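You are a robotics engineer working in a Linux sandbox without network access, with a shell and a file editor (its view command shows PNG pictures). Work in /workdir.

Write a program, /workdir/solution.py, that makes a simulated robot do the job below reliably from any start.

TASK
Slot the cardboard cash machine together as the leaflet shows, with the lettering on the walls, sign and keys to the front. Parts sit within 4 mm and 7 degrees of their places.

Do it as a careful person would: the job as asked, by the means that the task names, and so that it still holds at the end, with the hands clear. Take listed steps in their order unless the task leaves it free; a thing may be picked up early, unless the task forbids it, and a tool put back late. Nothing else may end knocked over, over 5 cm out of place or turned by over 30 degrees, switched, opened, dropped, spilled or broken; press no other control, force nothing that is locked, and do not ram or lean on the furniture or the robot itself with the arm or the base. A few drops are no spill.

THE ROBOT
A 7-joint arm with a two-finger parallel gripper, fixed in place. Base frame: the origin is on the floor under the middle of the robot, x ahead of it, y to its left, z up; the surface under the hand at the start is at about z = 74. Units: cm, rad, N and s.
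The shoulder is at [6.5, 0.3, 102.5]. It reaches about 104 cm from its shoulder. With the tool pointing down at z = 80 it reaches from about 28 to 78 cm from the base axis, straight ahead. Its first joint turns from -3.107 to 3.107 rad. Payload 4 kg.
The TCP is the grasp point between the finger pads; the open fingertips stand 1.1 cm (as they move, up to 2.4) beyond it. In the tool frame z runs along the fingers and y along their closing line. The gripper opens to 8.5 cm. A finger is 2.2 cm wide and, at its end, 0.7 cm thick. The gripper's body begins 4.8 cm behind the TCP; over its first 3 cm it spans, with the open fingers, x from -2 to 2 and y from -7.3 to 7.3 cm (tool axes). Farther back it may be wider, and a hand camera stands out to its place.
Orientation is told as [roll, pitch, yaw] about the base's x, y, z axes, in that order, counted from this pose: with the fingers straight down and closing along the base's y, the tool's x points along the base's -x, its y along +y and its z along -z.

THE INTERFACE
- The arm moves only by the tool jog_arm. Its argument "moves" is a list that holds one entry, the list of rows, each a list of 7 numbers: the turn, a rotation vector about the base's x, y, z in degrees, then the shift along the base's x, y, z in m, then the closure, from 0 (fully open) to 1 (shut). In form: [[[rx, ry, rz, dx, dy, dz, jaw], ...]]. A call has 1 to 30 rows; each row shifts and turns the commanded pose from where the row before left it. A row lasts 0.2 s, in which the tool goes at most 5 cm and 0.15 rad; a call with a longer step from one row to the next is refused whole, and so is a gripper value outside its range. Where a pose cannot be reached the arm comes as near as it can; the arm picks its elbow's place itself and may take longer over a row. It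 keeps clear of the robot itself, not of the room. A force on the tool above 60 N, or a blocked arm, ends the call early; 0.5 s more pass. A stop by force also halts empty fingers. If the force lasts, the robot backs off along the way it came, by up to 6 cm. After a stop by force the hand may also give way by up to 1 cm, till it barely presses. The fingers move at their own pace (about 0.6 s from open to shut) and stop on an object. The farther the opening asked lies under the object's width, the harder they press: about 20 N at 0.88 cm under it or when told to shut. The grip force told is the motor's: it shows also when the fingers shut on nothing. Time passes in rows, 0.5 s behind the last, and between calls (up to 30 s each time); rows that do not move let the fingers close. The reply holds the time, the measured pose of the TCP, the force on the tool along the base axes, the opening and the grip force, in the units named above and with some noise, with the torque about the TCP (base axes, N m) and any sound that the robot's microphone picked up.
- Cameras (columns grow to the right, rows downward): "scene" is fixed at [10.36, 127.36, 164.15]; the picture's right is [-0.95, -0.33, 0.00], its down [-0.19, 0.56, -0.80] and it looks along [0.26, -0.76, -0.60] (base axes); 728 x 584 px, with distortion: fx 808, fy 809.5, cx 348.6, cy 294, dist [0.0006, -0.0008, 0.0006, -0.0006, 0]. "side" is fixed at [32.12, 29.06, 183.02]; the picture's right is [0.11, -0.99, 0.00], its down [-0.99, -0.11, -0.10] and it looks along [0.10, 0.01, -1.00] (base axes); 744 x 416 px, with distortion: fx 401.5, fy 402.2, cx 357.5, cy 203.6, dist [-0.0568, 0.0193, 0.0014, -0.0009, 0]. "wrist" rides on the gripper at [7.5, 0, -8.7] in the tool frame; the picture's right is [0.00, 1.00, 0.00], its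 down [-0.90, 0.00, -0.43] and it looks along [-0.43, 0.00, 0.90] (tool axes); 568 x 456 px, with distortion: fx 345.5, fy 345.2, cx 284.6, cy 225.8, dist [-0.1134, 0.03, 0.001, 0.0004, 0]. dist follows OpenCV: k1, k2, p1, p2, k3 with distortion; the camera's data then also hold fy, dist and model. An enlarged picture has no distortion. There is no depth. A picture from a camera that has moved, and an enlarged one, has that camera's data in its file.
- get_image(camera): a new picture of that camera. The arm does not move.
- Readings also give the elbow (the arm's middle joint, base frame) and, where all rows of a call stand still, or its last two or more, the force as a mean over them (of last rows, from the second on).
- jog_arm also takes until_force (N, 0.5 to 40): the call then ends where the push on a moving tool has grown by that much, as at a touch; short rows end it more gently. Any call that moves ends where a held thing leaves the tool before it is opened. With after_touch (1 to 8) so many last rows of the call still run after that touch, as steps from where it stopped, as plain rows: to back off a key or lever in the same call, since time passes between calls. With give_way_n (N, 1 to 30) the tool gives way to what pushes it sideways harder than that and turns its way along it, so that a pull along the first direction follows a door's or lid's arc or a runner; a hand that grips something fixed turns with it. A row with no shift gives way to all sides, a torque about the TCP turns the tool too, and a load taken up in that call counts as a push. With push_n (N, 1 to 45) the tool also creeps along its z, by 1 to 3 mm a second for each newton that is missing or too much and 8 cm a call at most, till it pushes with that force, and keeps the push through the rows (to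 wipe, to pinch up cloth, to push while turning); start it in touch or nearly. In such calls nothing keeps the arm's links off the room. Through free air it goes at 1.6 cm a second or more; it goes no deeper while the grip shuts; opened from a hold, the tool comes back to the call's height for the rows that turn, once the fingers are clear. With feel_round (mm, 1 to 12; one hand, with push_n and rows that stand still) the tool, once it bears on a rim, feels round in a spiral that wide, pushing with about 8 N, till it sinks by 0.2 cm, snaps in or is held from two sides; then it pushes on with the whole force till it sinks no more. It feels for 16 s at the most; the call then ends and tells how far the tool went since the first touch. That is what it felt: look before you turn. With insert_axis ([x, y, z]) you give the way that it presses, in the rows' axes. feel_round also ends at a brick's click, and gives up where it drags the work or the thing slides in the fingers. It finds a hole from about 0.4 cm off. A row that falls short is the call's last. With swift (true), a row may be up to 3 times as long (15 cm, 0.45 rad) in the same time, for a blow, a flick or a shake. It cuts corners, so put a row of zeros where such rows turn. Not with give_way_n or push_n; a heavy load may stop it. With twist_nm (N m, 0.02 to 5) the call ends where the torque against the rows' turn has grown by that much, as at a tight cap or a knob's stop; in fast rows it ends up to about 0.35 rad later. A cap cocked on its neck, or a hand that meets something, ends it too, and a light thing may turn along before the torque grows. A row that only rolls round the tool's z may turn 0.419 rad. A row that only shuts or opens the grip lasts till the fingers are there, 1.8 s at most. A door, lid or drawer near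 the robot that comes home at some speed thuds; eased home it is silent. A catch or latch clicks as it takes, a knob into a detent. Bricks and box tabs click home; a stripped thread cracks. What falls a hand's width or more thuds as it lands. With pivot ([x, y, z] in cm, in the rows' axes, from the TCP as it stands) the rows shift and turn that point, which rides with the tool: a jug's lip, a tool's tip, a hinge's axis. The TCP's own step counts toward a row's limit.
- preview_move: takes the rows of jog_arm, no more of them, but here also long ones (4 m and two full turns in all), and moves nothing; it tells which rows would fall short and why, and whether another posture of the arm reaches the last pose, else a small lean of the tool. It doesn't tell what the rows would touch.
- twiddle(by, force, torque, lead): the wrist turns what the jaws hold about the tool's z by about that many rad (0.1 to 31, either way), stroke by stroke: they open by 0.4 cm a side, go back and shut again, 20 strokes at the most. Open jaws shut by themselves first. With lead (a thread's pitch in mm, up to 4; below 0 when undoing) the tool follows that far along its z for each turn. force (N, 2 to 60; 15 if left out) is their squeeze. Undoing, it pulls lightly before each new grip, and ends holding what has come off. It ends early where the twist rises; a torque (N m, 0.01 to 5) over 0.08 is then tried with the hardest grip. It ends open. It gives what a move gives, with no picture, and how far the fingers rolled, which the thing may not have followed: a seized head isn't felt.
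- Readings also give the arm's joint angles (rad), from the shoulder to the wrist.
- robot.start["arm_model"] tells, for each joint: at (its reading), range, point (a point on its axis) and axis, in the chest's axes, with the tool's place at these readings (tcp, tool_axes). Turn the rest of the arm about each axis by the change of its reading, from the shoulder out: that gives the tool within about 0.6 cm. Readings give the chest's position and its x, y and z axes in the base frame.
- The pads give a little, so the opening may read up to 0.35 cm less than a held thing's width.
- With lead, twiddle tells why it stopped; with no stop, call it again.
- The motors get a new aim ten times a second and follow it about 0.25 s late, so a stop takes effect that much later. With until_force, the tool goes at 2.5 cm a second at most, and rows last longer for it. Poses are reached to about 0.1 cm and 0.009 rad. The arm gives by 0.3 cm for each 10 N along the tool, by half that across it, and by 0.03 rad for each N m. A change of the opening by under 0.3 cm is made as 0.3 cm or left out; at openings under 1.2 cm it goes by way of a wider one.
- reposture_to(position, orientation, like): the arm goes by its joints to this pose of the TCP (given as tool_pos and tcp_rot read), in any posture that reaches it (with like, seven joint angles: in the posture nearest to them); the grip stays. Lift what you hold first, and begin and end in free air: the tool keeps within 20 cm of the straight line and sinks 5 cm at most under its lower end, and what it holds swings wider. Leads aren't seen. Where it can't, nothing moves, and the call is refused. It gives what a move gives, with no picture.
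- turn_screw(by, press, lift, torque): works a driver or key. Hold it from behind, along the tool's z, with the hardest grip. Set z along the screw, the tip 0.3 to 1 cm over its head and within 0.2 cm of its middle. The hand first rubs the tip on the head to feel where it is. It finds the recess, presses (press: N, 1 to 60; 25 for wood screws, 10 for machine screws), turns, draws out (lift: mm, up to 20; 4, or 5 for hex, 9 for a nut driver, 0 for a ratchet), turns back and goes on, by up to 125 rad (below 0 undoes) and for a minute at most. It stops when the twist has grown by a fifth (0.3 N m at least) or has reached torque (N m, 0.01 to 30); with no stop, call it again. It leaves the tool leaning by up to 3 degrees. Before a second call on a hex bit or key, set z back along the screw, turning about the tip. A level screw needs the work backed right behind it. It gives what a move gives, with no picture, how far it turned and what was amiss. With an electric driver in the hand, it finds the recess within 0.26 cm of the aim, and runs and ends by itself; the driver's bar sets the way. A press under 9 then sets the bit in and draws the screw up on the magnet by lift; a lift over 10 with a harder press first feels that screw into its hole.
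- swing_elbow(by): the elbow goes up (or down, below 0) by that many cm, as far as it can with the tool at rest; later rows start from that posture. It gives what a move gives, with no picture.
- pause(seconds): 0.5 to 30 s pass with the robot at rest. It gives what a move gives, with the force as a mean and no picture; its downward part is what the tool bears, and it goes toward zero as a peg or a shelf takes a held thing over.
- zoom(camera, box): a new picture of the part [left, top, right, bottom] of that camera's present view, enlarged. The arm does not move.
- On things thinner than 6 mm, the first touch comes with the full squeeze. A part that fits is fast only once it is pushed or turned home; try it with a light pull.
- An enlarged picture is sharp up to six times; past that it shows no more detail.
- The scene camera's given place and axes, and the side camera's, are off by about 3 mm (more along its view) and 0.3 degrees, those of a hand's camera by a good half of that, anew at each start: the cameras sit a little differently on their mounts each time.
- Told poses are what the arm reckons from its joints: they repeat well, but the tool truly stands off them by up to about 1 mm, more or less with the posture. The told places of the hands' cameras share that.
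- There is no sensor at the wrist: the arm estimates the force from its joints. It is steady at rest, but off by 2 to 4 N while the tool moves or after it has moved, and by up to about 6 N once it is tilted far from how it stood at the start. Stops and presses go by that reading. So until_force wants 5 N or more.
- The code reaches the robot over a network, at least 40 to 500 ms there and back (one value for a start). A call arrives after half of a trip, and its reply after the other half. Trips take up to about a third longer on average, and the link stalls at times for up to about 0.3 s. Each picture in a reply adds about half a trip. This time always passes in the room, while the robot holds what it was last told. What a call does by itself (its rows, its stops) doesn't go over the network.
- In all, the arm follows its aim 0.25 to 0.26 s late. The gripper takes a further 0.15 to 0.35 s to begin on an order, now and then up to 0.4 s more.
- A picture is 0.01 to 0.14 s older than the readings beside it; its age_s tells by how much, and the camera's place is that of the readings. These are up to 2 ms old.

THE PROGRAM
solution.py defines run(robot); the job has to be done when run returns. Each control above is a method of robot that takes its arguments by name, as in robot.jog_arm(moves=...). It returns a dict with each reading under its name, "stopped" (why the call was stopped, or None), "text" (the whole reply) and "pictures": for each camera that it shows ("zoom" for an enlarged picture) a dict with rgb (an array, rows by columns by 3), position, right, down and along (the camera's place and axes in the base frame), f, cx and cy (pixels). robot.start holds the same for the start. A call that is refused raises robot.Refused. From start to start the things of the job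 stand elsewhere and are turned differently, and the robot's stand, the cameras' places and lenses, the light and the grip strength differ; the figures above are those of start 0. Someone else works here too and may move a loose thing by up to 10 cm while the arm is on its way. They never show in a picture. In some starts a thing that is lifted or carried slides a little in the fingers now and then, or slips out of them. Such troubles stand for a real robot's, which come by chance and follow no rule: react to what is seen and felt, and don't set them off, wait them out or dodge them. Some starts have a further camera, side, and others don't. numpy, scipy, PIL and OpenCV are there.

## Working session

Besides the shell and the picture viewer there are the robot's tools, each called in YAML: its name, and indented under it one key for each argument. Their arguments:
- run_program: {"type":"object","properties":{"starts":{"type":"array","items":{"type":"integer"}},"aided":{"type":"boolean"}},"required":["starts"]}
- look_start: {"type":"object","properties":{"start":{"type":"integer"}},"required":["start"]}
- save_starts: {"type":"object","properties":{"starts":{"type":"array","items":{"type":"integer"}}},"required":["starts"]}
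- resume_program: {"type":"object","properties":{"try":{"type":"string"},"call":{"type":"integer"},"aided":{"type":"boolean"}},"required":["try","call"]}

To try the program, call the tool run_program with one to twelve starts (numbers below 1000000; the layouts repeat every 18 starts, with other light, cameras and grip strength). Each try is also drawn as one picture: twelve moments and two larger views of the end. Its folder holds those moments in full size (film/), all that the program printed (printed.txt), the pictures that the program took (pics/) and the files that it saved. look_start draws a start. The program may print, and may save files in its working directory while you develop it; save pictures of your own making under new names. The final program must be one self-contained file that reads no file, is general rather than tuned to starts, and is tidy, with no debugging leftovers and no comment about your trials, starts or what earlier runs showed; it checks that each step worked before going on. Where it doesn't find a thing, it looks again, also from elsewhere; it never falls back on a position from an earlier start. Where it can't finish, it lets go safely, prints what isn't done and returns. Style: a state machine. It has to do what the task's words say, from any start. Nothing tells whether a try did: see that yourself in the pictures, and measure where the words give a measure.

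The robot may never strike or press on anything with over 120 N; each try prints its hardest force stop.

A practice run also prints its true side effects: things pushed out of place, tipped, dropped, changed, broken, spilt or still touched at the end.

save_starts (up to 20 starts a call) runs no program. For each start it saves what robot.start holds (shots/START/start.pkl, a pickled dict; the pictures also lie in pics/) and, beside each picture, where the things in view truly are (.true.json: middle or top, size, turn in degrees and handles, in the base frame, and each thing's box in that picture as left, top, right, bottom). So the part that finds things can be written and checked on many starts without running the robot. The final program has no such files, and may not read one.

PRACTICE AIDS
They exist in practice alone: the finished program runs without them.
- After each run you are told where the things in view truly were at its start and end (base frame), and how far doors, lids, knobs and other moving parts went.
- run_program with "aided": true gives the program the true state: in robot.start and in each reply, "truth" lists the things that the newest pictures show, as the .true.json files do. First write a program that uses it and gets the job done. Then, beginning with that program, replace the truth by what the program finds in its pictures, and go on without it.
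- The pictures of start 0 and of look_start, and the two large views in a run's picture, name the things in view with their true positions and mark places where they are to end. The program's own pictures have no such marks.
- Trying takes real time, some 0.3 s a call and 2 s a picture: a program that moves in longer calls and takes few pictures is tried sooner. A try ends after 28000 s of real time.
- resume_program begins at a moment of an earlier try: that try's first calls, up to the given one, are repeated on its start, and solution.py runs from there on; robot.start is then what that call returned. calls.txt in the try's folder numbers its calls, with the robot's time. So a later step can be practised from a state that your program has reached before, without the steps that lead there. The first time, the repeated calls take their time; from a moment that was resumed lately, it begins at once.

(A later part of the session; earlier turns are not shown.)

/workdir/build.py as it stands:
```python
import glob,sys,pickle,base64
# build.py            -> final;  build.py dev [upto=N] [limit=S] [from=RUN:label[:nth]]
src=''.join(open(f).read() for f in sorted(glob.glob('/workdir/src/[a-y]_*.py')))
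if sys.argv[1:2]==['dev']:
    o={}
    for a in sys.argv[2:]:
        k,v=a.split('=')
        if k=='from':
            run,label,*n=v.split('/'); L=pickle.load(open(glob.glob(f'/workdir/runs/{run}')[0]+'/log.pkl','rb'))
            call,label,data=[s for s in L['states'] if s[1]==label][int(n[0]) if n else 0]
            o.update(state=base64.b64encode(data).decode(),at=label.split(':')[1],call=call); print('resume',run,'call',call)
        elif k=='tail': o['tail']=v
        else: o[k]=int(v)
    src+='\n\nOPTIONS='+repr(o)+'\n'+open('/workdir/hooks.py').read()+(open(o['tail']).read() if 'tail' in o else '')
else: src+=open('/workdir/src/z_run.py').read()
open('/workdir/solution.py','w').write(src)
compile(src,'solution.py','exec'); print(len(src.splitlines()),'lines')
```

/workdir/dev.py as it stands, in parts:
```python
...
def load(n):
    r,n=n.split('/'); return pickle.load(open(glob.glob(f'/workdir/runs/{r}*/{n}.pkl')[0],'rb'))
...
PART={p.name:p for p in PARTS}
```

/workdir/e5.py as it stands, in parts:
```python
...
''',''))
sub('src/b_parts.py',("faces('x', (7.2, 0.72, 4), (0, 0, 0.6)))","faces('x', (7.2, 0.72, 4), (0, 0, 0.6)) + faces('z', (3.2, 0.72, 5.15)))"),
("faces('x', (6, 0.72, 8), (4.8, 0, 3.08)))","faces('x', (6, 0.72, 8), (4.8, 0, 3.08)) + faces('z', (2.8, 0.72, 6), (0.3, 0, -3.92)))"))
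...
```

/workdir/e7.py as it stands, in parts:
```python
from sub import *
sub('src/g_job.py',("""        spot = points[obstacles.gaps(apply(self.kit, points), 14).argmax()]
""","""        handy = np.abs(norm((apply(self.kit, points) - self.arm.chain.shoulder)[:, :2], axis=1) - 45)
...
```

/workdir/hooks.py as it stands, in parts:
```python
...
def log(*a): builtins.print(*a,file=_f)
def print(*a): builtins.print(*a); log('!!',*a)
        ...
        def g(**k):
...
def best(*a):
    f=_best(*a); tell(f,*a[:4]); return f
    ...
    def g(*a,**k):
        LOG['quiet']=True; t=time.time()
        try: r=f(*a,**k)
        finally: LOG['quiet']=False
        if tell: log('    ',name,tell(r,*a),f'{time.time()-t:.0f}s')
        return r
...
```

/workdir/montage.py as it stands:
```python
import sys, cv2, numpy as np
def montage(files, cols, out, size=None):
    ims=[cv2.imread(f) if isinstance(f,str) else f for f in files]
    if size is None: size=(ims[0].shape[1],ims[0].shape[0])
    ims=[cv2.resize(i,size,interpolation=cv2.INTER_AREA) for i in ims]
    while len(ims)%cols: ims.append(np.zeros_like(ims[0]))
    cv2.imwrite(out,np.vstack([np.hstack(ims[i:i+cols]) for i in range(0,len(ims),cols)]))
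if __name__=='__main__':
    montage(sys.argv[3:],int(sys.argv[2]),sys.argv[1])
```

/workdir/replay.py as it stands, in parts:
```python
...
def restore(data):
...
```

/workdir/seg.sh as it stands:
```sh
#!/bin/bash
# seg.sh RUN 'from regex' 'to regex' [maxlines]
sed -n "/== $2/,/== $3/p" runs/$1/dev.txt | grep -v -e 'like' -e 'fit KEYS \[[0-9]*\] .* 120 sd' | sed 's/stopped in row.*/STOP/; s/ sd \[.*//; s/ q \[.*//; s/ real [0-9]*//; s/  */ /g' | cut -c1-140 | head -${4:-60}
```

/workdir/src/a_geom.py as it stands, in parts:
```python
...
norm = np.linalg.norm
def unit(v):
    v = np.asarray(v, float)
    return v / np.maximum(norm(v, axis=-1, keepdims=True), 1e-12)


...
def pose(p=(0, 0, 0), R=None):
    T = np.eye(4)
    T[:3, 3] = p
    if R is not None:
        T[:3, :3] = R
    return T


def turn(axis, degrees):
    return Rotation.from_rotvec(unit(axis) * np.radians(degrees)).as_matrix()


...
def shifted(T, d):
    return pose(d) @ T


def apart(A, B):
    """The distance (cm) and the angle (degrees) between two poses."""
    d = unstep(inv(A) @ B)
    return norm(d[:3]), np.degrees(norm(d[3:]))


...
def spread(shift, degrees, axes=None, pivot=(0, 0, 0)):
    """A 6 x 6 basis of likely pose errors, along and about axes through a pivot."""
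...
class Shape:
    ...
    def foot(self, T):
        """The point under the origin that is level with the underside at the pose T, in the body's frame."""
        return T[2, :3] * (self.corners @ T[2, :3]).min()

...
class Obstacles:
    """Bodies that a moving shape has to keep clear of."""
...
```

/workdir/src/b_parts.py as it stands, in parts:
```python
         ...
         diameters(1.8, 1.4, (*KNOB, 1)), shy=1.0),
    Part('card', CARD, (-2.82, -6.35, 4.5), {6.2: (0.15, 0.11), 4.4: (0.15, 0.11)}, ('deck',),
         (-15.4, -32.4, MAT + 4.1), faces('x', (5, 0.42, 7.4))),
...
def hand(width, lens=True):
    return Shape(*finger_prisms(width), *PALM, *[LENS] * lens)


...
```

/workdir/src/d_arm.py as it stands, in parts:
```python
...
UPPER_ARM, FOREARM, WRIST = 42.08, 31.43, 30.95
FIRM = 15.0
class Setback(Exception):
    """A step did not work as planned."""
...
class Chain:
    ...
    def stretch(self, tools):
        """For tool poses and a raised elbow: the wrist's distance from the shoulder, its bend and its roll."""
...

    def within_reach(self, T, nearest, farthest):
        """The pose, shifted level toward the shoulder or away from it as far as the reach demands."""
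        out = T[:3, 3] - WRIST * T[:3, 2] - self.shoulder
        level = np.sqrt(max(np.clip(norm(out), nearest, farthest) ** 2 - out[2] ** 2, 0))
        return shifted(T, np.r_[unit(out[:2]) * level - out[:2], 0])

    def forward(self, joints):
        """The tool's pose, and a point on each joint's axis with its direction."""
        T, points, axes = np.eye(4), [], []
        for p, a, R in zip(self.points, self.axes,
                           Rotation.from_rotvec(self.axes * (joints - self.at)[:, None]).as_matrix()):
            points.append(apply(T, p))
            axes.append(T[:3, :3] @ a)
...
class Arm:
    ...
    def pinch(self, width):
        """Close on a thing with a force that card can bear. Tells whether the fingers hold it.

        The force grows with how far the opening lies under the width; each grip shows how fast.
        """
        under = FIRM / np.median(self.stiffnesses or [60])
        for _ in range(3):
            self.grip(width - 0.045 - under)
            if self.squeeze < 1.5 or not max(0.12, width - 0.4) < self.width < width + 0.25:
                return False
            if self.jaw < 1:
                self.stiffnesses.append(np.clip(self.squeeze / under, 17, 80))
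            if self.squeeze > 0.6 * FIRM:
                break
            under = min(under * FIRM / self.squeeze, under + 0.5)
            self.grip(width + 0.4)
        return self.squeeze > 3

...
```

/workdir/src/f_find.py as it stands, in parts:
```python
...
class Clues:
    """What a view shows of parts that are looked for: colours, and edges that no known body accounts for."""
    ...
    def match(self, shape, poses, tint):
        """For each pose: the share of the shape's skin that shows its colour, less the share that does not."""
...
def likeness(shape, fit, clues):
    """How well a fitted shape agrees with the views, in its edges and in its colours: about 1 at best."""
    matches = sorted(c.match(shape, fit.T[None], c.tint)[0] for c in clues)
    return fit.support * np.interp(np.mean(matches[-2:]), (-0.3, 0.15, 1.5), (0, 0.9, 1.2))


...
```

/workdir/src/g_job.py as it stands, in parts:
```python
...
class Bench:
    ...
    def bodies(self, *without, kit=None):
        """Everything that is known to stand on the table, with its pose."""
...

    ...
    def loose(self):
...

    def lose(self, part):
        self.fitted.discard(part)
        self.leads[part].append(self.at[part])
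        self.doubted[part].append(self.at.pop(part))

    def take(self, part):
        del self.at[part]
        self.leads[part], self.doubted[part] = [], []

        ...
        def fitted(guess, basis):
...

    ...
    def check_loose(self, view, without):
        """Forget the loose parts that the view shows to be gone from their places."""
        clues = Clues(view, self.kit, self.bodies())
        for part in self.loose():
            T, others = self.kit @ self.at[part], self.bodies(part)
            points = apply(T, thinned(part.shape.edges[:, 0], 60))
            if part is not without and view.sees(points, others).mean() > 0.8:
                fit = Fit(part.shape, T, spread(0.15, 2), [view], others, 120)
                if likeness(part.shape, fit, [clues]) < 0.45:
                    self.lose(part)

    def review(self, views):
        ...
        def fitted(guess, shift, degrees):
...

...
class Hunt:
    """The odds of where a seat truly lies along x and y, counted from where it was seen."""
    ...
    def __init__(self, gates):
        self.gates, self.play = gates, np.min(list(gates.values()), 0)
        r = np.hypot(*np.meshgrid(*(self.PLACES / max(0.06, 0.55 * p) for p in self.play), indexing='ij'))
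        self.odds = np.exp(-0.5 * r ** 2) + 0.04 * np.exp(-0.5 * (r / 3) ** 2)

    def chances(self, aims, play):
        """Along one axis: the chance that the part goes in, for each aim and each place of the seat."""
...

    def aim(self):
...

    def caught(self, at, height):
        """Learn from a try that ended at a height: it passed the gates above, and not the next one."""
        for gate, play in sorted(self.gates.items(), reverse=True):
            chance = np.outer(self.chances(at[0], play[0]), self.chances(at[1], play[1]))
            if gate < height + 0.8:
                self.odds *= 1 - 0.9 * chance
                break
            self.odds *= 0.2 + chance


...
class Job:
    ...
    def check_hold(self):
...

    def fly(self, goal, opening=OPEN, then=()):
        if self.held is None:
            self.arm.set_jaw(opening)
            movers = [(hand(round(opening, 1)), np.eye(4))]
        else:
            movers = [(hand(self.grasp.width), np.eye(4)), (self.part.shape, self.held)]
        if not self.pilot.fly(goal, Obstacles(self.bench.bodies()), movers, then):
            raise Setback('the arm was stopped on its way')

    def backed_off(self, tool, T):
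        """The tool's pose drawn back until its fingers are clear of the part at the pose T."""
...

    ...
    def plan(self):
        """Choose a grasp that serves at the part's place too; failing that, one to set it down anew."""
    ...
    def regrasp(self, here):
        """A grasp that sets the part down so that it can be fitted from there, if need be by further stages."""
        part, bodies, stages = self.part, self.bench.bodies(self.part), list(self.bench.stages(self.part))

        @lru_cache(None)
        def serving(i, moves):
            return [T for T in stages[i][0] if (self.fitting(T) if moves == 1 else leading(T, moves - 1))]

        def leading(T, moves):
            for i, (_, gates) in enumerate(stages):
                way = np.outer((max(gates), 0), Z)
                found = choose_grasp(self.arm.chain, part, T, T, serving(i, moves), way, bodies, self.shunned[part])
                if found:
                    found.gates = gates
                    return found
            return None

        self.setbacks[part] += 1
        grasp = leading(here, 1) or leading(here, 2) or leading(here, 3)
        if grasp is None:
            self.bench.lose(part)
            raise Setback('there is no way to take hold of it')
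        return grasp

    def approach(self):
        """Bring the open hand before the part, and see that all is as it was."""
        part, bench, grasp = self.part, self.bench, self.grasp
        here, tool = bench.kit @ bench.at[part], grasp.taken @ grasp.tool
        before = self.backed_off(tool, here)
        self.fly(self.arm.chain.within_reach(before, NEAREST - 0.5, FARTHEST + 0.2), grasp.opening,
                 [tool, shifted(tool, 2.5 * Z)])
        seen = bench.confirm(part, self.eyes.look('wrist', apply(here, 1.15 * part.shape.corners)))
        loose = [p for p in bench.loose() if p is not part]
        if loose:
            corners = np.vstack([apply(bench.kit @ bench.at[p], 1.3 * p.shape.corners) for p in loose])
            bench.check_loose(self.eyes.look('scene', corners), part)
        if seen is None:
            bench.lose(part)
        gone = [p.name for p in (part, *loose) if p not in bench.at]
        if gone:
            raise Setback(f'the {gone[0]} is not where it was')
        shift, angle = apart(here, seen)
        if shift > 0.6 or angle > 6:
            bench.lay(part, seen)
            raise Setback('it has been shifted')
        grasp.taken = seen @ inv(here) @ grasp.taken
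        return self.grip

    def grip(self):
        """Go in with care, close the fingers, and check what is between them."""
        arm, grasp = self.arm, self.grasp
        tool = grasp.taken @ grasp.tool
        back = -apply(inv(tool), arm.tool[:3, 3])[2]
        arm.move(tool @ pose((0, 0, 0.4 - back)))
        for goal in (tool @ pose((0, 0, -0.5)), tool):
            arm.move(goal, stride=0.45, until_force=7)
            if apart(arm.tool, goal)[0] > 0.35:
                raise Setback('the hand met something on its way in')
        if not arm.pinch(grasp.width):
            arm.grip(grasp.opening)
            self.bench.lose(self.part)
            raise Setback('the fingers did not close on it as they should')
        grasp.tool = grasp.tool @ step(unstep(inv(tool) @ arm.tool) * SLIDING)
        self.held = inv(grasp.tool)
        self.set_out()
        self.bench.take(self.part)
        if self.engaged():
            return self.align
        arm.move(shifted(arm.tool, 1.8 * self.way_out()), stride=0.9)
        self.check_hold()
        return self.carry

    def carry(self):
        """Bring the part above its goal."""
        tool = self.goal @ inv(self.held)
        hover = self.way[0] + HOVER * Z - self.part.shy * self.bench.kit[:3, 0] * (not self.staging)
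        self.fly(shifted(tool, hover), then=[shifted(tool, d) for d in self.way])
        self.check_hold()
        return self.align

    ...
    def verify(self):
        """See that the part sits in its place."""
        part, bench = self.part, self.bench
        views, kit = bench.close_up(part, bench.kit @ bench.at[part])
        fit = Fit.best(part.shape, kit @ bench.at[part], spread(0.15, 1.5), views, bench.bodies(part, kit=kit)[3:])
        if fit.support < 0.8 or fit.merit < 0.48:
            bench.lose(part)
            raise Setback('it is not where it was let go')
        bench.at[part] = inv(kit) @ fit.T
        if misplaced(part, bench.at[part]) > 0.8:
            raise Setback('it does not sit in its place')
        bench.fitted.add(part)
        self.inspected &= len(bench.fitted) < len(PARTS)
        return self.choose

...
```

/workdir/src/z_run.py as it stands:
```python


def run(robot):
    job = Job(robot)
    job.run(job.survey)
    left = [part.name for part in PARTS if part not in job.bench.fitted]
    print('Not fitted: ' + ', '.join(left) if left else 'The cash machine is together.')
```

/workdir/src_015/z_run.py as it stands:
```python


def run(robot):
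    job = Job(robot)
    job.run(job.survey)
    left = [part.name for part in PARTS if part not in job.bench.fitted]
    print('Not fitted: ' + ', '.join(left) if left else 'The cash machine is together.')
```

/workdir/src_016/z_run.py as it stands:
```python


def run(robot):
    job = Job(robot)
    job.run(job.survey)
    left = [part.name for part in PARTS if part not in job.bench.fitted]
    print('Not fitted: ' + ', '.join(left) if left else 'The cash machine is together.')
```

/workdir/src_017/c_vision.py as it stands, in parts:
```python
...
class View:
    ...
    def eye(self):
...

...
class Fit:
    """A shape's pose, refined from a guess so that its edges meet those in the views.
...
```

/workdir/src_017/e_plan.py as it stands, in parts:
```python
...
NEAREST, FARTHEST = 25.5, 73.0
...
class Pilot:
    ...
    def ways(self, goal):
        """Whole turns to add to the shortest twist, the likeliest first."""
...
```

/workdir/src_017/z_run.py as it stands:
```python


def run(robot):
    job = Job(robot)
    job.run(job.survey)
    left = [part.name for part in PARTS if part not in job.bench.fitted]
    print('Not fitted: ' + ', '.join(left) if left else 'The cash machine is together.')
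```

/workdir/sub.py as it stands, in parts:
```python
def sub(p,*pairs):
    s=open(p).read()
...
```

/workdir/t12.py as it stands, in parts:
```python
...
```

```bash
cd /workdir && ./seg.sh 018_start25 'card:align' 'card:recover' 400 | grep -e 'un=' -e 'fit group' | sed 's/ t [0-9.]* / /; s/ w 0.*//' | awk 'NR<=24 || NR>48' | cut -c1-120; python t12.py 018_start25 377 378 437 440
```

```text
 fit group [367] [-0.04 -0.09 0.08 -0.09 0.09 0.04] 0.88/0.56 324
 fit group [368] [-0.10 0.06 -0.08 0.06 0.03 0.05] 0.93/0.56 479
 fit group [367, 368] [ 0.01 -0.01 0.02 0.01 0.03 -0.03] 1.00/0.73 438
 370 jog 20 un=6 off [-0.01 -0.02 4.35] rot [ 0.22 0.03 -0.39] F [-1.4, -1.4, 3.6]
 371 jog 19 un=9 off [ 0.03 -0.00 4.33] rot [ 0.22 0.03 -0.39] F [-1.2, -1.0, 4.5]
 372 jog 20 un=6 off [ 0.01 -0.03 4.34] rot [ 0.10 0.03 -0.39] F [-1.4, -1.1, 2.8]
 373 jog 19 un=9 off [0.02 0.01 4.33] rot [ 0.22 0.03 -0.39] F [-1.5, -1.8, 3.4]
 374 jog 20 un=6 off [ 0.02 -0.01 4.34] rot [ 0.22 -0.09 -0.39] F [-0.7, -0.9, 2.9]
 375 jog 19 un=9 off [0.01 0.01 4.33] rot [ 0.22 0.03 -0.39] F [-1.1, -0.4, 3.9]
 fit group [377] [-0.07 -0.19 0.15 0.02 0.06 -0.01] 0.91/0.58 315
 fit group [378] [-0.10 0.14 -0.13 0.07 -0.03 0.07] 0.89/0.57 437
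 fit group [377, 378] [-0.01 -0.00 -0.01 -0.04 0.03 0.02] 1.00/0.74 381
 380 jog 19 un=6 off [0.06 0.00 4.19] rot [ 0.02 -0.30 0.30] F [-1.0, -0.6, 4.1]
 381 jog 19 un=9 off [0.08 0.03 4.16] rot [ 0.02 -0.30 0.30] F [-0.9, -1.0, 4.6]
 382 jog 20 un=6 off [-0.01 -0.02 4.17] rot [ 0.02 -0.30 0.30] F [-1.0, -0.7, 3.4]
 383 jog 19 un=9 off [ 0.01 -0.01 4.15] rot [ 0.02 -0.30 0.30] F [-0.8, -0.6, 4.5]
 384 jog 20 un=6 off [-0.03 0.00 4.18] rot [ 0.13 -0.30 0.30] F [-1.2, -1.1, 3.6]
 385 jog 19 un=9 off [-0.02 -0.01 4.15] rot [ 0.02 -0.30 0.30] F [-0.7, -1.4, 3.9]
 fit group [387] [-0.03 -0.18 0.15 0.02 0.02 0.03] 0.91/0.59 294
 fit group [388] [-0.14 0.08 -0.12 0.01 0.07 0.13] 0.92/0.56 440
 fit group [387, 388] [-0.01 -0.00 -0.01 -0.01 0.01 -0.05] 1.00/0.74 382
 390 jog 19 un=6 off [0.03 0.04 4.17] rot [0.03 0.01 0.31] F [-1.2, -0.5, 2.8]
 391 jog 19 un=9 off [0.04 0.05 4.16] rot [0.03 0.01 0.31] F [-1.1, -0.4, 3.8]
 392 jog 20 un=6 off [-0.00 -0.02 4.16] rot [0.14 0.01 0.31] F [-1.3, -0.1, 2.6]
 420 jog 20 un=6 off [0.01 0.03 4.18] rot [ 0.17 -0.08 0.32] F [-0.3, -2.0, 2.4]
 421 jog 19 un=9 off [0.04 0.02 4.17] rot [ 0.17 -0.19 0.32] F [-0.6, -1.9, 2.4]
 422 jog 20 un=6 off [-0.07 0.01 4.19] rot [ 0.17 -0.19 0.27] F [-0.5, -1.9, 1.6]
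 423 jog 19 un=9 off [-0.06 0.03 4.18] rot [ 0.17 -0.19 0.32] F [-0.5, -1.7, 1.9]
 424 jog 20 un=6 off [ 0.01 -0.02 4.18] rot [ 0.29 -0.19 0.33] F [-1.3, -1.1, 1.6]
 425 jog 19 un=9 off [ 0.02 -0.00 4.17] rot [ 0.17 -0.19 0.27] F [-1.4, -1.5, 2.2]
 fit group [427] [-0.03 -0.21 0.12 -0.00 0.05 0.05] 0.92/0.59 309
 fit group [428] [-0.11 0.08 -0.09 -0.01 0.11 0.16] 0.90/0.57 440
 fit group [427, 428] [ 0.00 -0.00 0.01 0.00 0.01 -0.03] 1.00/0.74 377
 430 jog 19 un=6 off [0.02 0.00 4.20] rot [ 0.17 -0.01 0.38] F [-1.2, -1.3, 2.7]
 431 jog 19 un=9 off [0.04 0.01 4.19] rot [ 0.17 -0.01 0.38] F [-1.4, -1.7, 3.5]
 432 jog 20 un=6 off [0.01 0.00 4.20] rot [ 0.17 -0.01 0.32] F [-1.2, -1.1, 3.2]
 433 jog 19 un=9 off [0.03 0.01 4.19] rot [ 0.17 -0.01 0.38] F [-1.4, -1.0, 3.5]
 434 jog 20 un=6 off [-0.06 -0.02 4.19] rot [ 0.17 -0.01 0.32] F [0.2, -0.4, 3.0]
 435 jog 19 un=9 off [-0.04 0.00 4.18] rot [ 0.17 -0.01 0.38] F [-0.2, -0.9, 3.7]
 fit group [600] [ 0.03 -0.08 -0.01 0.07 0.06 0.10] 0.97/0.62 240
 fit group [601] [-0.02 -0.02 -0.09 -0.07 0.15 -0.02] 0.97/0.57 500
 fit group [600, 601] [ 0.03 -0.00 0.06 0.00 0.02 -0.06] 0.99/0.74 374
 604 jog 20 un=6 off [0.00 0.03 1.70] rot [-0.19 0.02 -0.23] F [0.3, -2.0, 2.9]
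 605 jog 11 un=6 off [ 0.02 -0.00 -0.07] rot [-0.14 -0.04 -0.21] F [-0.9, -2.7, 2.2]
 fit group [608] [ 0.03 -0.06 0.02 0.05 0.03 0.11] 0.97/0.62 318
 fit group [609] [-0.02 0.02 -0.06 -0.14 0.03 -0.15] 0.96/0.59 471
 614 jog 6 un=7 [42.59, 14.19, 77.91] F [-1.1, -0.4, 1.7] w 6.17 0.1 2s 
 615 jog 1 un=7 [42.41, 14.18, 77.54] F [-0.9, 0.8, 2.0] w 6.17 0.0 2s 
 fit group [621] [ 0.07 -0.01 0.00 0.01 0.07 -0.03] 0.94/0.60 189
 fit group [622] [-0.06 -0.05 -0.07 -0.15 0.02 -0.02] 0.95/0.57 413
 fit group [621, 622] [ 0.00 0.01 0.02 0.01 0.00 -0.04] 0.97/0.72 431
 624 jog 7 un=6 off [ 0.02 0.01 -0.02] rot [ 0.27 -0.51 -0.02] F [-1.7, -4.0, 7.5] w 5.59 18.8 6s 
 fit group [627] [ 0.04 -0.03 -0.03 0.00 0.05 -0.08] 0.96/0.60 184
 fit group [628] [-0.01 -0.05 -0.08 -0.18 0.05 -0.03] 0.96/0.60 433
 633 jog 5 un=7 [53.24, -10.0, 78.06] F [-1.0, -1.2, 2.5] w 6.72 0.1 2s 
 634 jog 1 un=7 [53.3, -9.99, 77.64] F [-0.7, -1.1, 1.0] w 6.72 0.1 1s 
 fit group [639] [-0.00 0.02 0.12 0.10 0.05 -0.15] 0.97/0.68 99
 fit group [640] [-0.04 -0.02 -0.14 -0.11 0.15 0.03] 0.92/0.54 450
 fit group [639, 640] [ 0.06 -0.09 0.04 -0.08 0.04 0.37] 0.95/0.50 190
 642 jog 12 un=6 off [ 0.04 -0.01 -0.08] rot [ 0.11 -0.15 -0.21] F [-1.6, -2.6, 6.3] w 5.8 19.2 7s 
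 fit group [645] [ 0.04 -0.01 0.10 -0.05 0.09 -0.11] 0.98/0.65 145
 fit group [646] [-0.04 -0.02 -0.16 -0.05 0.12 -0.04] 0.91/0.56 346
 651 jog 9 un=7 [53.98, 37.9, 79.44] F [0.1, -0.8, 3.0] w 1.56 0.1 2s 
 652 jog 1 un=7 [54.09, 37.97, 79.06] F [0.7, -1.2, 2.2] w 1.56 0.2 2s 
 fit group [657] [ 0.10 0.05 0.18 -0.05 0.12 -0.18] 0.91/0.67 153
 fit group [658] [-0.15 -0.03 -0.09 -0.01 0.02 0.13] 0.94/0.62 500
 fit group [657, 658] [ 0.03 -0.05 0.00 0.01 -0.03 0.10] 0.95/0.70 323
 660 jog 13 un=6 off [ 0.04 -0.04 -0.06] rot [ 0.22 0.01 -0.13] F [-1.9, -2.7, 7.4]
 fit group [663] [ 0.09 0.02 0.17 -0.04 0.19 -0.19] 0.93/0.66 143
 fit group [664] [-0.13 -0.02 -0.11 0.00 0.01 0.13] 0.94/0.60 500Traceback (most recent call last):
  File "/workdir/t12.py", line 20, in <module>
    fits('runs/'+sys.argv[1],[int(x) for x in a],'v/o.png',cols=2 if len(a) in(2,4) else min(3,len(a)),raw='raw' in sys.argv)
    ~~~~^^^^^^^^^^^^^^^^^^^^^^^^^^^^^^^^^^^^^^^^^^^^^^^^^^^^^^^^^^^^^^^^^^^^^^^^^^^^^^^^^^^^^^^^^^^^^^^^^^^^^^^^^^^^^^^^^^^^^
  File "/workdir/t12.py", line 6, in fits
    v=next(v for v in V if v.call==c)
StopIteration
```

View /workdir/v/o.png

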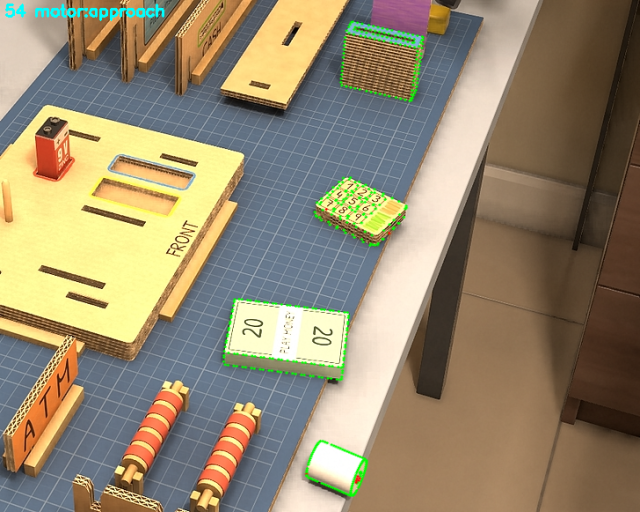

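```bash
cd /workdir && python - <<'E'
import pickle
L=pickle.load(open('runs/018_start25/log.pkl','rb'))
print([(v['call'],v['name'][0]) for v in L['views'] if 350<v['call']<445 or 595<v['call']<612])
E
python t12.py 018_start25 367 377 378 427 439 440
```

```text
[(354, 'w'), (355, 's'), (358, 'w'), (359, 's'), (367, 'w'), (368, 's'), (377, 'w'), (378, 's'), (387, 'w'), (388, 's'), (397, 'w'), (398, 's'), (407, 'w'), (408, 's'), (417, 'w'), (418, 's'), (427, 'w'), (428, 's'), (439, 'w'), (440, 's'), (444, 'w'), (600, 'w'), (601, 's'), (608, 'w'), (609, 's')]
```

View /workdir/v/o.png

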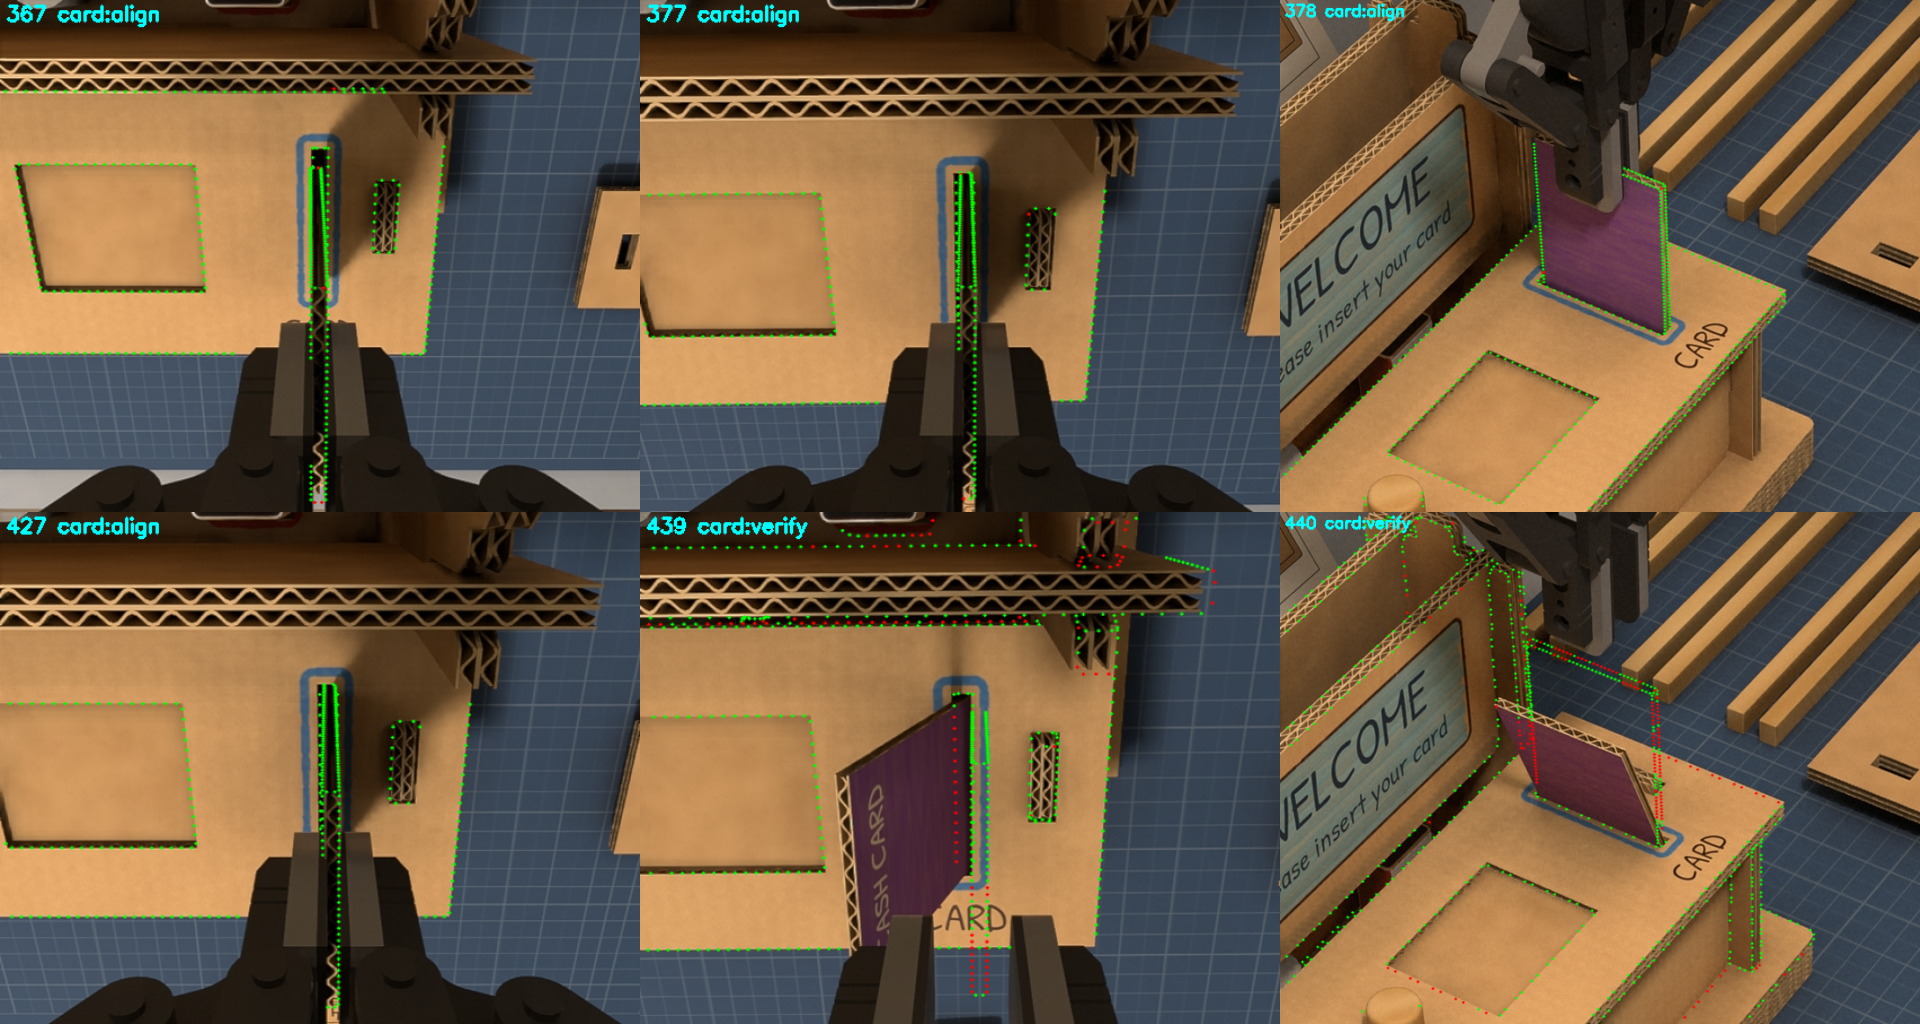

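```bash
cd /workdir && python - <<'E'
import re,glob,pickle
import numpy as np
rows=[]
for d in sorted(glob.glob('runs/01[5678]*')):
    L=open(d+'/dev.txt').read().split('\n'); st=''
    for i,l in enumerate(L):
        if l.startswith('=='): st=l.split()[-5] if ' mem' not in l else 'choose'
        m=re.match(r'\s+fit (\w+) .*\] ([\d.]+)/([\d.]+) (\d+) sd',l)
        if m and 'approach' in st and L[i+1].strip().startswith('like') and int(m[4])<=120:
            rows.append((float(m[2]),float(m[3]),float(L[i+1].split()[1]),m[1],d[5:]))
print(len(rows))
for r in sorted(rows):
    if r[0]<0.85 or r[2]<0.6: print(r)
print(pickle.load(open('shots/0/start.pkl','rb'))['arm_model']['range'])
E
cat > t42.py <<'E'
from dev import *
for n,h in (('card',4.3),('card',6.2),('right side wall',1.1),('battery',.6),('back wall',10.3),('back wall',3),('receipt roll',3.5),('front wall',3),('deck',1),('sign',1.1),('back roller',1.9)):
    H=Hunt(PART[n].gates); s=''
    for i in range(10):
        a=H.aim(); s+=f' ({a[0]*100:.0f},{a[1]*100:.0f})'; H.caught(a,h)
    print(n,h,s)
E
python t42.py
```

```text
427
(0.05, 0.03, 0.02, 'ROLL', '017_start25')
(0.32, 0.17, 0.0, 'ROLL', '017_start31')
(0.36, 0.18, 0.0, 'ROLL', '015_start14')
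(0.43, 0.28, 0.0, 'ROLL', '015_start14')
(0.93, 0.69, 0.58, 'ROLL', '015_start14')
(0.96, 0.62, 0.37, 'KEYS', '018_start31')
(0.96, 0.62, 0.58, 'KEYS', '018_start31')
(0.96, 0.67, 0.49, 'ROLL', '017_start31')
(0.97, 0.61, 0.53, 'KEYS', '018_start31')
(0.97, 0.62, 0.37, 'KEYS', '018_start31')
(0.97, 0.62, 0.51, 'KEYS', '017_start31')
(0.97, 0.64, 0.25, 'KEYS', '018_start31')
(0.97, 0.65, 0.15, 'KEYS', '018_start31')
(0.97, 0.66, 0.35, 'KEYS', '017_start31')
(0.98, 0.6, 0.54, 'KEYS', '017_start31')
(0.98, 0.61, 0.39, 'KEYS', '018_start31')
(0.98, 0.61, 0.55, 'KEYS', '017_start31')
(0.98, 0.62, 0.58, 'KEYS', '017_start31')
(1.0, 0.76, 0.25, 'SLEEVE', '017_start24')
[[-3.05433, 3.05433], [-2.19911, 2.19911], [-3.05433, 3.05433], [0.03491, 2.53073], [-3.05433, 3.05433], [-2.04204, 2.04204], [-3.05433, 3.05433]]
card 4.3  (0,0) (0,0) (0,0) (0,0) (0,0) (0,0) (0,0) (0,0) (0,0) (0,0)
card 6.2  (0,0) (0,0) (9,0) (-18,0) (0,-18) (0,18) (27,0) (-27,12) (-24,-15) (24,18)
right side wall 1.1  (0,0) (0,0) (0,-9) (0,9) (-15,0) (21,0) (-6,-15) (-6,15) (27,-12) (27,12)
battery 0.6  (0,0) (0,0) (0,0) (-3,-6) (3,9) (12,-3) (-12,3) (0,-15) (-3,15) (15,6)
back wall 10.3  (0,0) (0,0) (0,-21) (0,21) (0,-36) (0,36) (0,0) (0,-48) (0,48) (0,15)
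back wall 3  (0,0) (0,0) (-21,0) (21,0) (-33,0) (33,0) (0,0) (48,0) (-48,0) (-9,0)
receipt roll 3.5  (0,0) (0,0) (-15,-12) (15,12) (-18,24) (18,-24) (18,39) (-18,-39) (39,0) (-39,0)
front wall 3  (0,0) (0,0) (-9,-9) (12,9) (-15,18) (15,-18) (-27,-9) (9,30) (-6,-33) (33,3)
deck 1  (0,0) (0,0) (0,-6) (0,12) (-21,0) (21,0) (0,-18) (-12,15) (21,15) (-24,-15)
sign 1.1  (0,0) (0,0) (-9,0) (9,0) (0,-15) (0,21) (15,-6) (-15,-6) (12,27) (-12,27)
back roller 1.9  (0,0) (0,0) (9,0) (-18,0) (0,18) (0,-18) (27,0) (-27,15) (-27,-15) (24,21)
```

```bash
cd /workdir && cat > e1.py <<'E'
from sub import *
sub('src/g_job.py',
("max(0.06, 0.55 * p) for p","np.clip(0.55 * p, 0.06, 0.09) for p"),
("""            chance = np.outer(self.chances(at[0], play[0]), self.chances(at[1], play[1]))
            if gate < height + 0.8:
                self.odds *= 1 - 0.9 * chance
                break
            self.odds *= 0.2 + chance
""","""            passed = gate > height + 0.8
            chance = np.outer(*(self.chances(at[i], play[i] * (2 if passed else 1)) for i in (0, 1)))
            if not passed:
                self.odds *= 1 - 0.9 * chance
                break
            self.odds *= 0.2 + chance
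"""),
("""    def lose(self, part):
        self.fitted.discard(part)
        self.leads[part].append(self.at[part])
        self.doubted[part].append(self.at.pop(part))
""","""    def lose(self, part):
        self.fitted.discard(part)
        self.leads[part].append(self.at.pop(part))

    def doubt(self, part):
        self.doubted[part].append(self.at[part])
        self.lose(part)
"""),
("""        clues = Clues(view, self.kit, self.bodies())
        for part in self.loose():""","""        for part in self.loose():"""),
("""                fit = Fit(part.shape, T, spread(0.15, 2), [view], others, 120)
                if likeness(part.shape, fit, [clues]) < 0.45:
                    self.lose(part)
""","""                if Fit(part.shape, T, spread(0.15, 2), [view], others, 120).support < 0.7:
                    self.lose(part)
"""),
("""        if grasp is None:
            self.bench.lose(part)""","""        if grasp is None:
            self.bench.doubt(part)"""),
("""        if seen is None:
            bench.lose(part)""","""        if seen is None:
            bench.doubt(part)"""),
("""            self.bench.lose(self.part)
            raise Setback('the fingers""","""            self.bench.doubt(self.part)
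            raise Setback('the fingers"""),
("""        fit = Fit.best(part.shape, kit @ bench.at[part], spread(0.15, 1.5), views, bench.bodies(part, kit=kit)[3:])
        if fit.support < 0.8 or fit.merit < 0.48:
            bench.lose(part)
            raise Setback('it is not where it was let go')
""","""        T, bodies = kit @ bench.at[part], bench.bodies(part, kit=kit)[3:]
        for shift, degrees in ((0.15, 1.5), (0.2, 6), (0.3, 15)):
            basis = spread(shift, degrees, pivot=part.shape.foot(T) * (degrees > 2))
            fit = Fit.best(part.shape, T, basis, views, bodies)
            if degrees > 2:
                fit = Fit.best(part.shape, fit.T, spread(0.15, 1.5), views, bodies)
            if fit.support > 0.8 and fit.merit > 0.48:
                break
        else:
            bench.lose(part)
            raise Setback('it is not where it was let go')
"""),
("""        if not self.pilot.fly(goal, Obstacles(self.bench.bodies()), movers, then):
            raise Setback('the arm was stopped on its way')
""","""        arrived = self.pilot.fly(goal, Obstacles(self.bench.bodies()), movers, then)
        if self.held is not None:
            self.check_hold()
        if not arrived:
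            raise Setback('the arm was stopped on its way')
"""),
("""then=[shifted(tool, d) for d in self.way])
        self.check_hold()
""","""then=[shifted(tool, d) for d in self.way])
"""),
)
sub('src/b_parts.py',("{6.2: (0.15, 0.11), 4.4: (0.15, 0.11)}","{6.2: (0.22, 0.11), 4.4: (0.22, 0.11)}"))
sub('src/d_arm.py',
("""            if self.squeeze < 1.5 or not max(0.12, width - 0.4) < self.width < width + 0.25:
                return False
            if self.jaw < 1:
""","""            if not max(0.12, width - 0.4) < self.width < width + 0.25:
                return False
            if self.jaw < 1 and self.width > width - 0.12:
"""),
("under = min(under * FIRM / self.squeeze, under + 0.5)","under = min(under * FIRM / max(self.squeeze, 1), under + 0.4)"),
("""    def within_reach(self, T, nearest, farthest):
        \"\"\"The pose, shifted level toward the shoulder or away from it as far as the reach demands.\"\"\"
        out = T[:3, 3] - WRIST * T[:3, 2] - self.shoulder
        level = np.sqrt(max(np.clip(norm(out), nearest, farthest) ** 2 - out[2] ** 2, 0))
        return shifted(T, np.r_[unit(out[:2]) * level - out[:2], 0])
""","""    def within_reach(self, T, nearest, farthest):
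        \"\"\"The pose, shifted level as far as the reach demands, and leant outward as far as the wrist does.\"\"\"
        axis = np.cross(T[:3, 3] - self.shoulder, Z)
        for lean in range(0, 60, 2):
            P = pose(T[:3, 3], turn(axis, lean) @ T[:3, :3])
            out = P[:3, 3] - WRIST * P[:3, 2] - self.shoulder
            level = np.sqrt(max(np.clip(norm(out), nearest, farthest) ** 2 - out[2] ** 2, 0))
            P = shifted(P, np.r_[unit(out[:2]) * level - out[:2], 0])
            if self.stretch(P)[1] < 1.99:
                break
        return P
"""))
E
python e1.py; python t42.py | head -6; grep -n 'def foot' -A8 src/a_geom.py; grep -n 'def turn' -A5 src/a_geom.py;  grep -n 'def spread' -A12 src/a_geom.py
cat > t43.py <<'E'
from replay import *
import sys
L=pickle.load(open('runs/018_start31/log.pkl','rb'))
for call,label,data in L['states']:
    if label=='receipt roll:approach' and call>160:
        j=restore(data); g=j.grasp; here=j.bench.kit@j.bench.at[j.part]; tool=g.taken@g.tool; before=j.backed_off(tool,here)
        goal=j.arm.chain.within_reach(before, NEAREST - 0.5, FARTHEST + 0.2)
        way=j.pilot.plan(j.arm.tool,goal,j.pilot.ways(goal)[0],[(hand(4.6),np.eye(4))],Obstacles(j.bench.bodies()))
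        r,b,roll=j.arm.chain.stretch(np.array(way)); print(call,apart(before,goal),b.round(2),max(apart(a,c)[1] for a,c in zip(way,way[1:])))
E
python t43.py
```

```text
card 4.3  (0,0) (0,0) (-9,-6) (9,9) (18,-6) (-12,9) (18,6) (-9,-6) (12,-9) (-15,6)
card 6.2  (0,0) (0,0) (3,12) (0,-15) (-30,0) (30,-3) (-12,21) (-18,-21) (30,18) (24,-24)
right side wall 1.1  (0,0) (0,0) (0,9) (0,-9) (12,0) (-21,0) (3,-15) (3,15) (33,0) (-27,-12)
battery 0.6  (0,0) (0,0) (0,0) (-3,-6) (3,9) (12,-3) (-12,3) (0,-15) (-3,15) (15,6)
back wall 10.3  (0,0) (0,0) (0,-21) (0,21) (0,-36) (0,36) (0,0) (0,-48) (0,48) (0,15)
back wall 3  (0,0) (0,0) (-21,0) (21,0) (-36,0) (36,0) (0,0) (48,0) (-48,0) (-15,0)
232:    def foot(self, T):
233-        """The point under the origin that is level with the underside at the pose T, in the body's frame."""
234-        return T[2, :3] * (self.corners @ T[2, :3]).min()
235-
236-    def exposed(self, prism, rows):
237-        for other in self.prisms:
238-            if other is not prism:
239-                rows = rows[other.gaps(rows[:, 0]) > -0.01]
240-        return rows
38:def turn(axis, degrees):
39-    return Rotation.from_rotvec(unit(axis) * np.radians(degrees)).as_matrix()
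40-
41-
42-def inv(T):
43-    return pose(-T[:3, :3].T @ T[:3, 3], T[:3, :3].T)
74:def spread(shift, degrees, axes=None, pivot=(0, 0, 0)):
75-    """A 6 x 6 basis of likely pose errors, along and about axes through a pivot."""
76-    axes = np.eye(3) if axes is None else axes
77-    B = np.zeros((6, 6))
78-    B[:3, :3] = axes * np.broadcast_to(shift, 3)
79-    B[3:, 3:] = axes * np.radians(np.broadcast_to(degrees, 3))
80-    B[:3, 3:] = np.cross(pivot, B[3:, 3:].T).T
81-    return B
82-
83-
84-def rect(u, v, width, height):
85-    w, h = width / 2, height / 2
86-    return [(u - w, v - h), (u + w, v - h), (u + w, v + h), (u - w, v + h)]
181 (np.float64(0.0), np.float64(0.0)) [1.65 1.77 1.87 1.98 1.93 1.95 1.96 1.96 1.94 1.93 1.82 1.72 1.64 1.56 1.48] 5.466649224615019
197 (np.float64(0.0), np.float64(0.0)) [1.47 1.42 1.37 1.32 1.28 1.24 1.2  1.17 1.14 1.12 1.1  1.09 1.08 1.08 1.08 1.08 1.09 1.1  1.12 1.14 1.16 1.18 1.21 1.24 1.24 1.16 1.08 1.01 0.95 0.89 0.85 0.82] 7.473472777883922
224 (np.float64(0.0), np.float64(0.0)) [1.38 1.27 1.19 1.14 1.12 1.14 1.17 1.23 1.23 1.14 1.05 0.97 0.89 0.82 0.76 0.71] 3.8455310199423964
250 (np.float64(0.0), np.float64(0.0)) [1.59 1.63 1.68 1.73 1.77 1.82 1.86 1.91 1.95 1.98 1.96 1.92 1.96 1.93 1.97 1.93 1.97 1.93 1.97 1.93 1.96 1.93 1.96 1.99 1.99 1.97 1.96 1.96 1.92 1.83 1.76 1.69] 8.200155090054112
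270 (np.float64(0.0), np.float64(0.0)) [1.66 1.78 1.88 1.98 1.93 1.95 1.96 1.96 1.94 1.93 1.82 1.72 1.64 1.56 1.48] 5.427385312964697
```

```bash
cd /workdir && python build.py dev limit=3600 patience=8 && cp -r src src_019
```

```text
2329 lines
```

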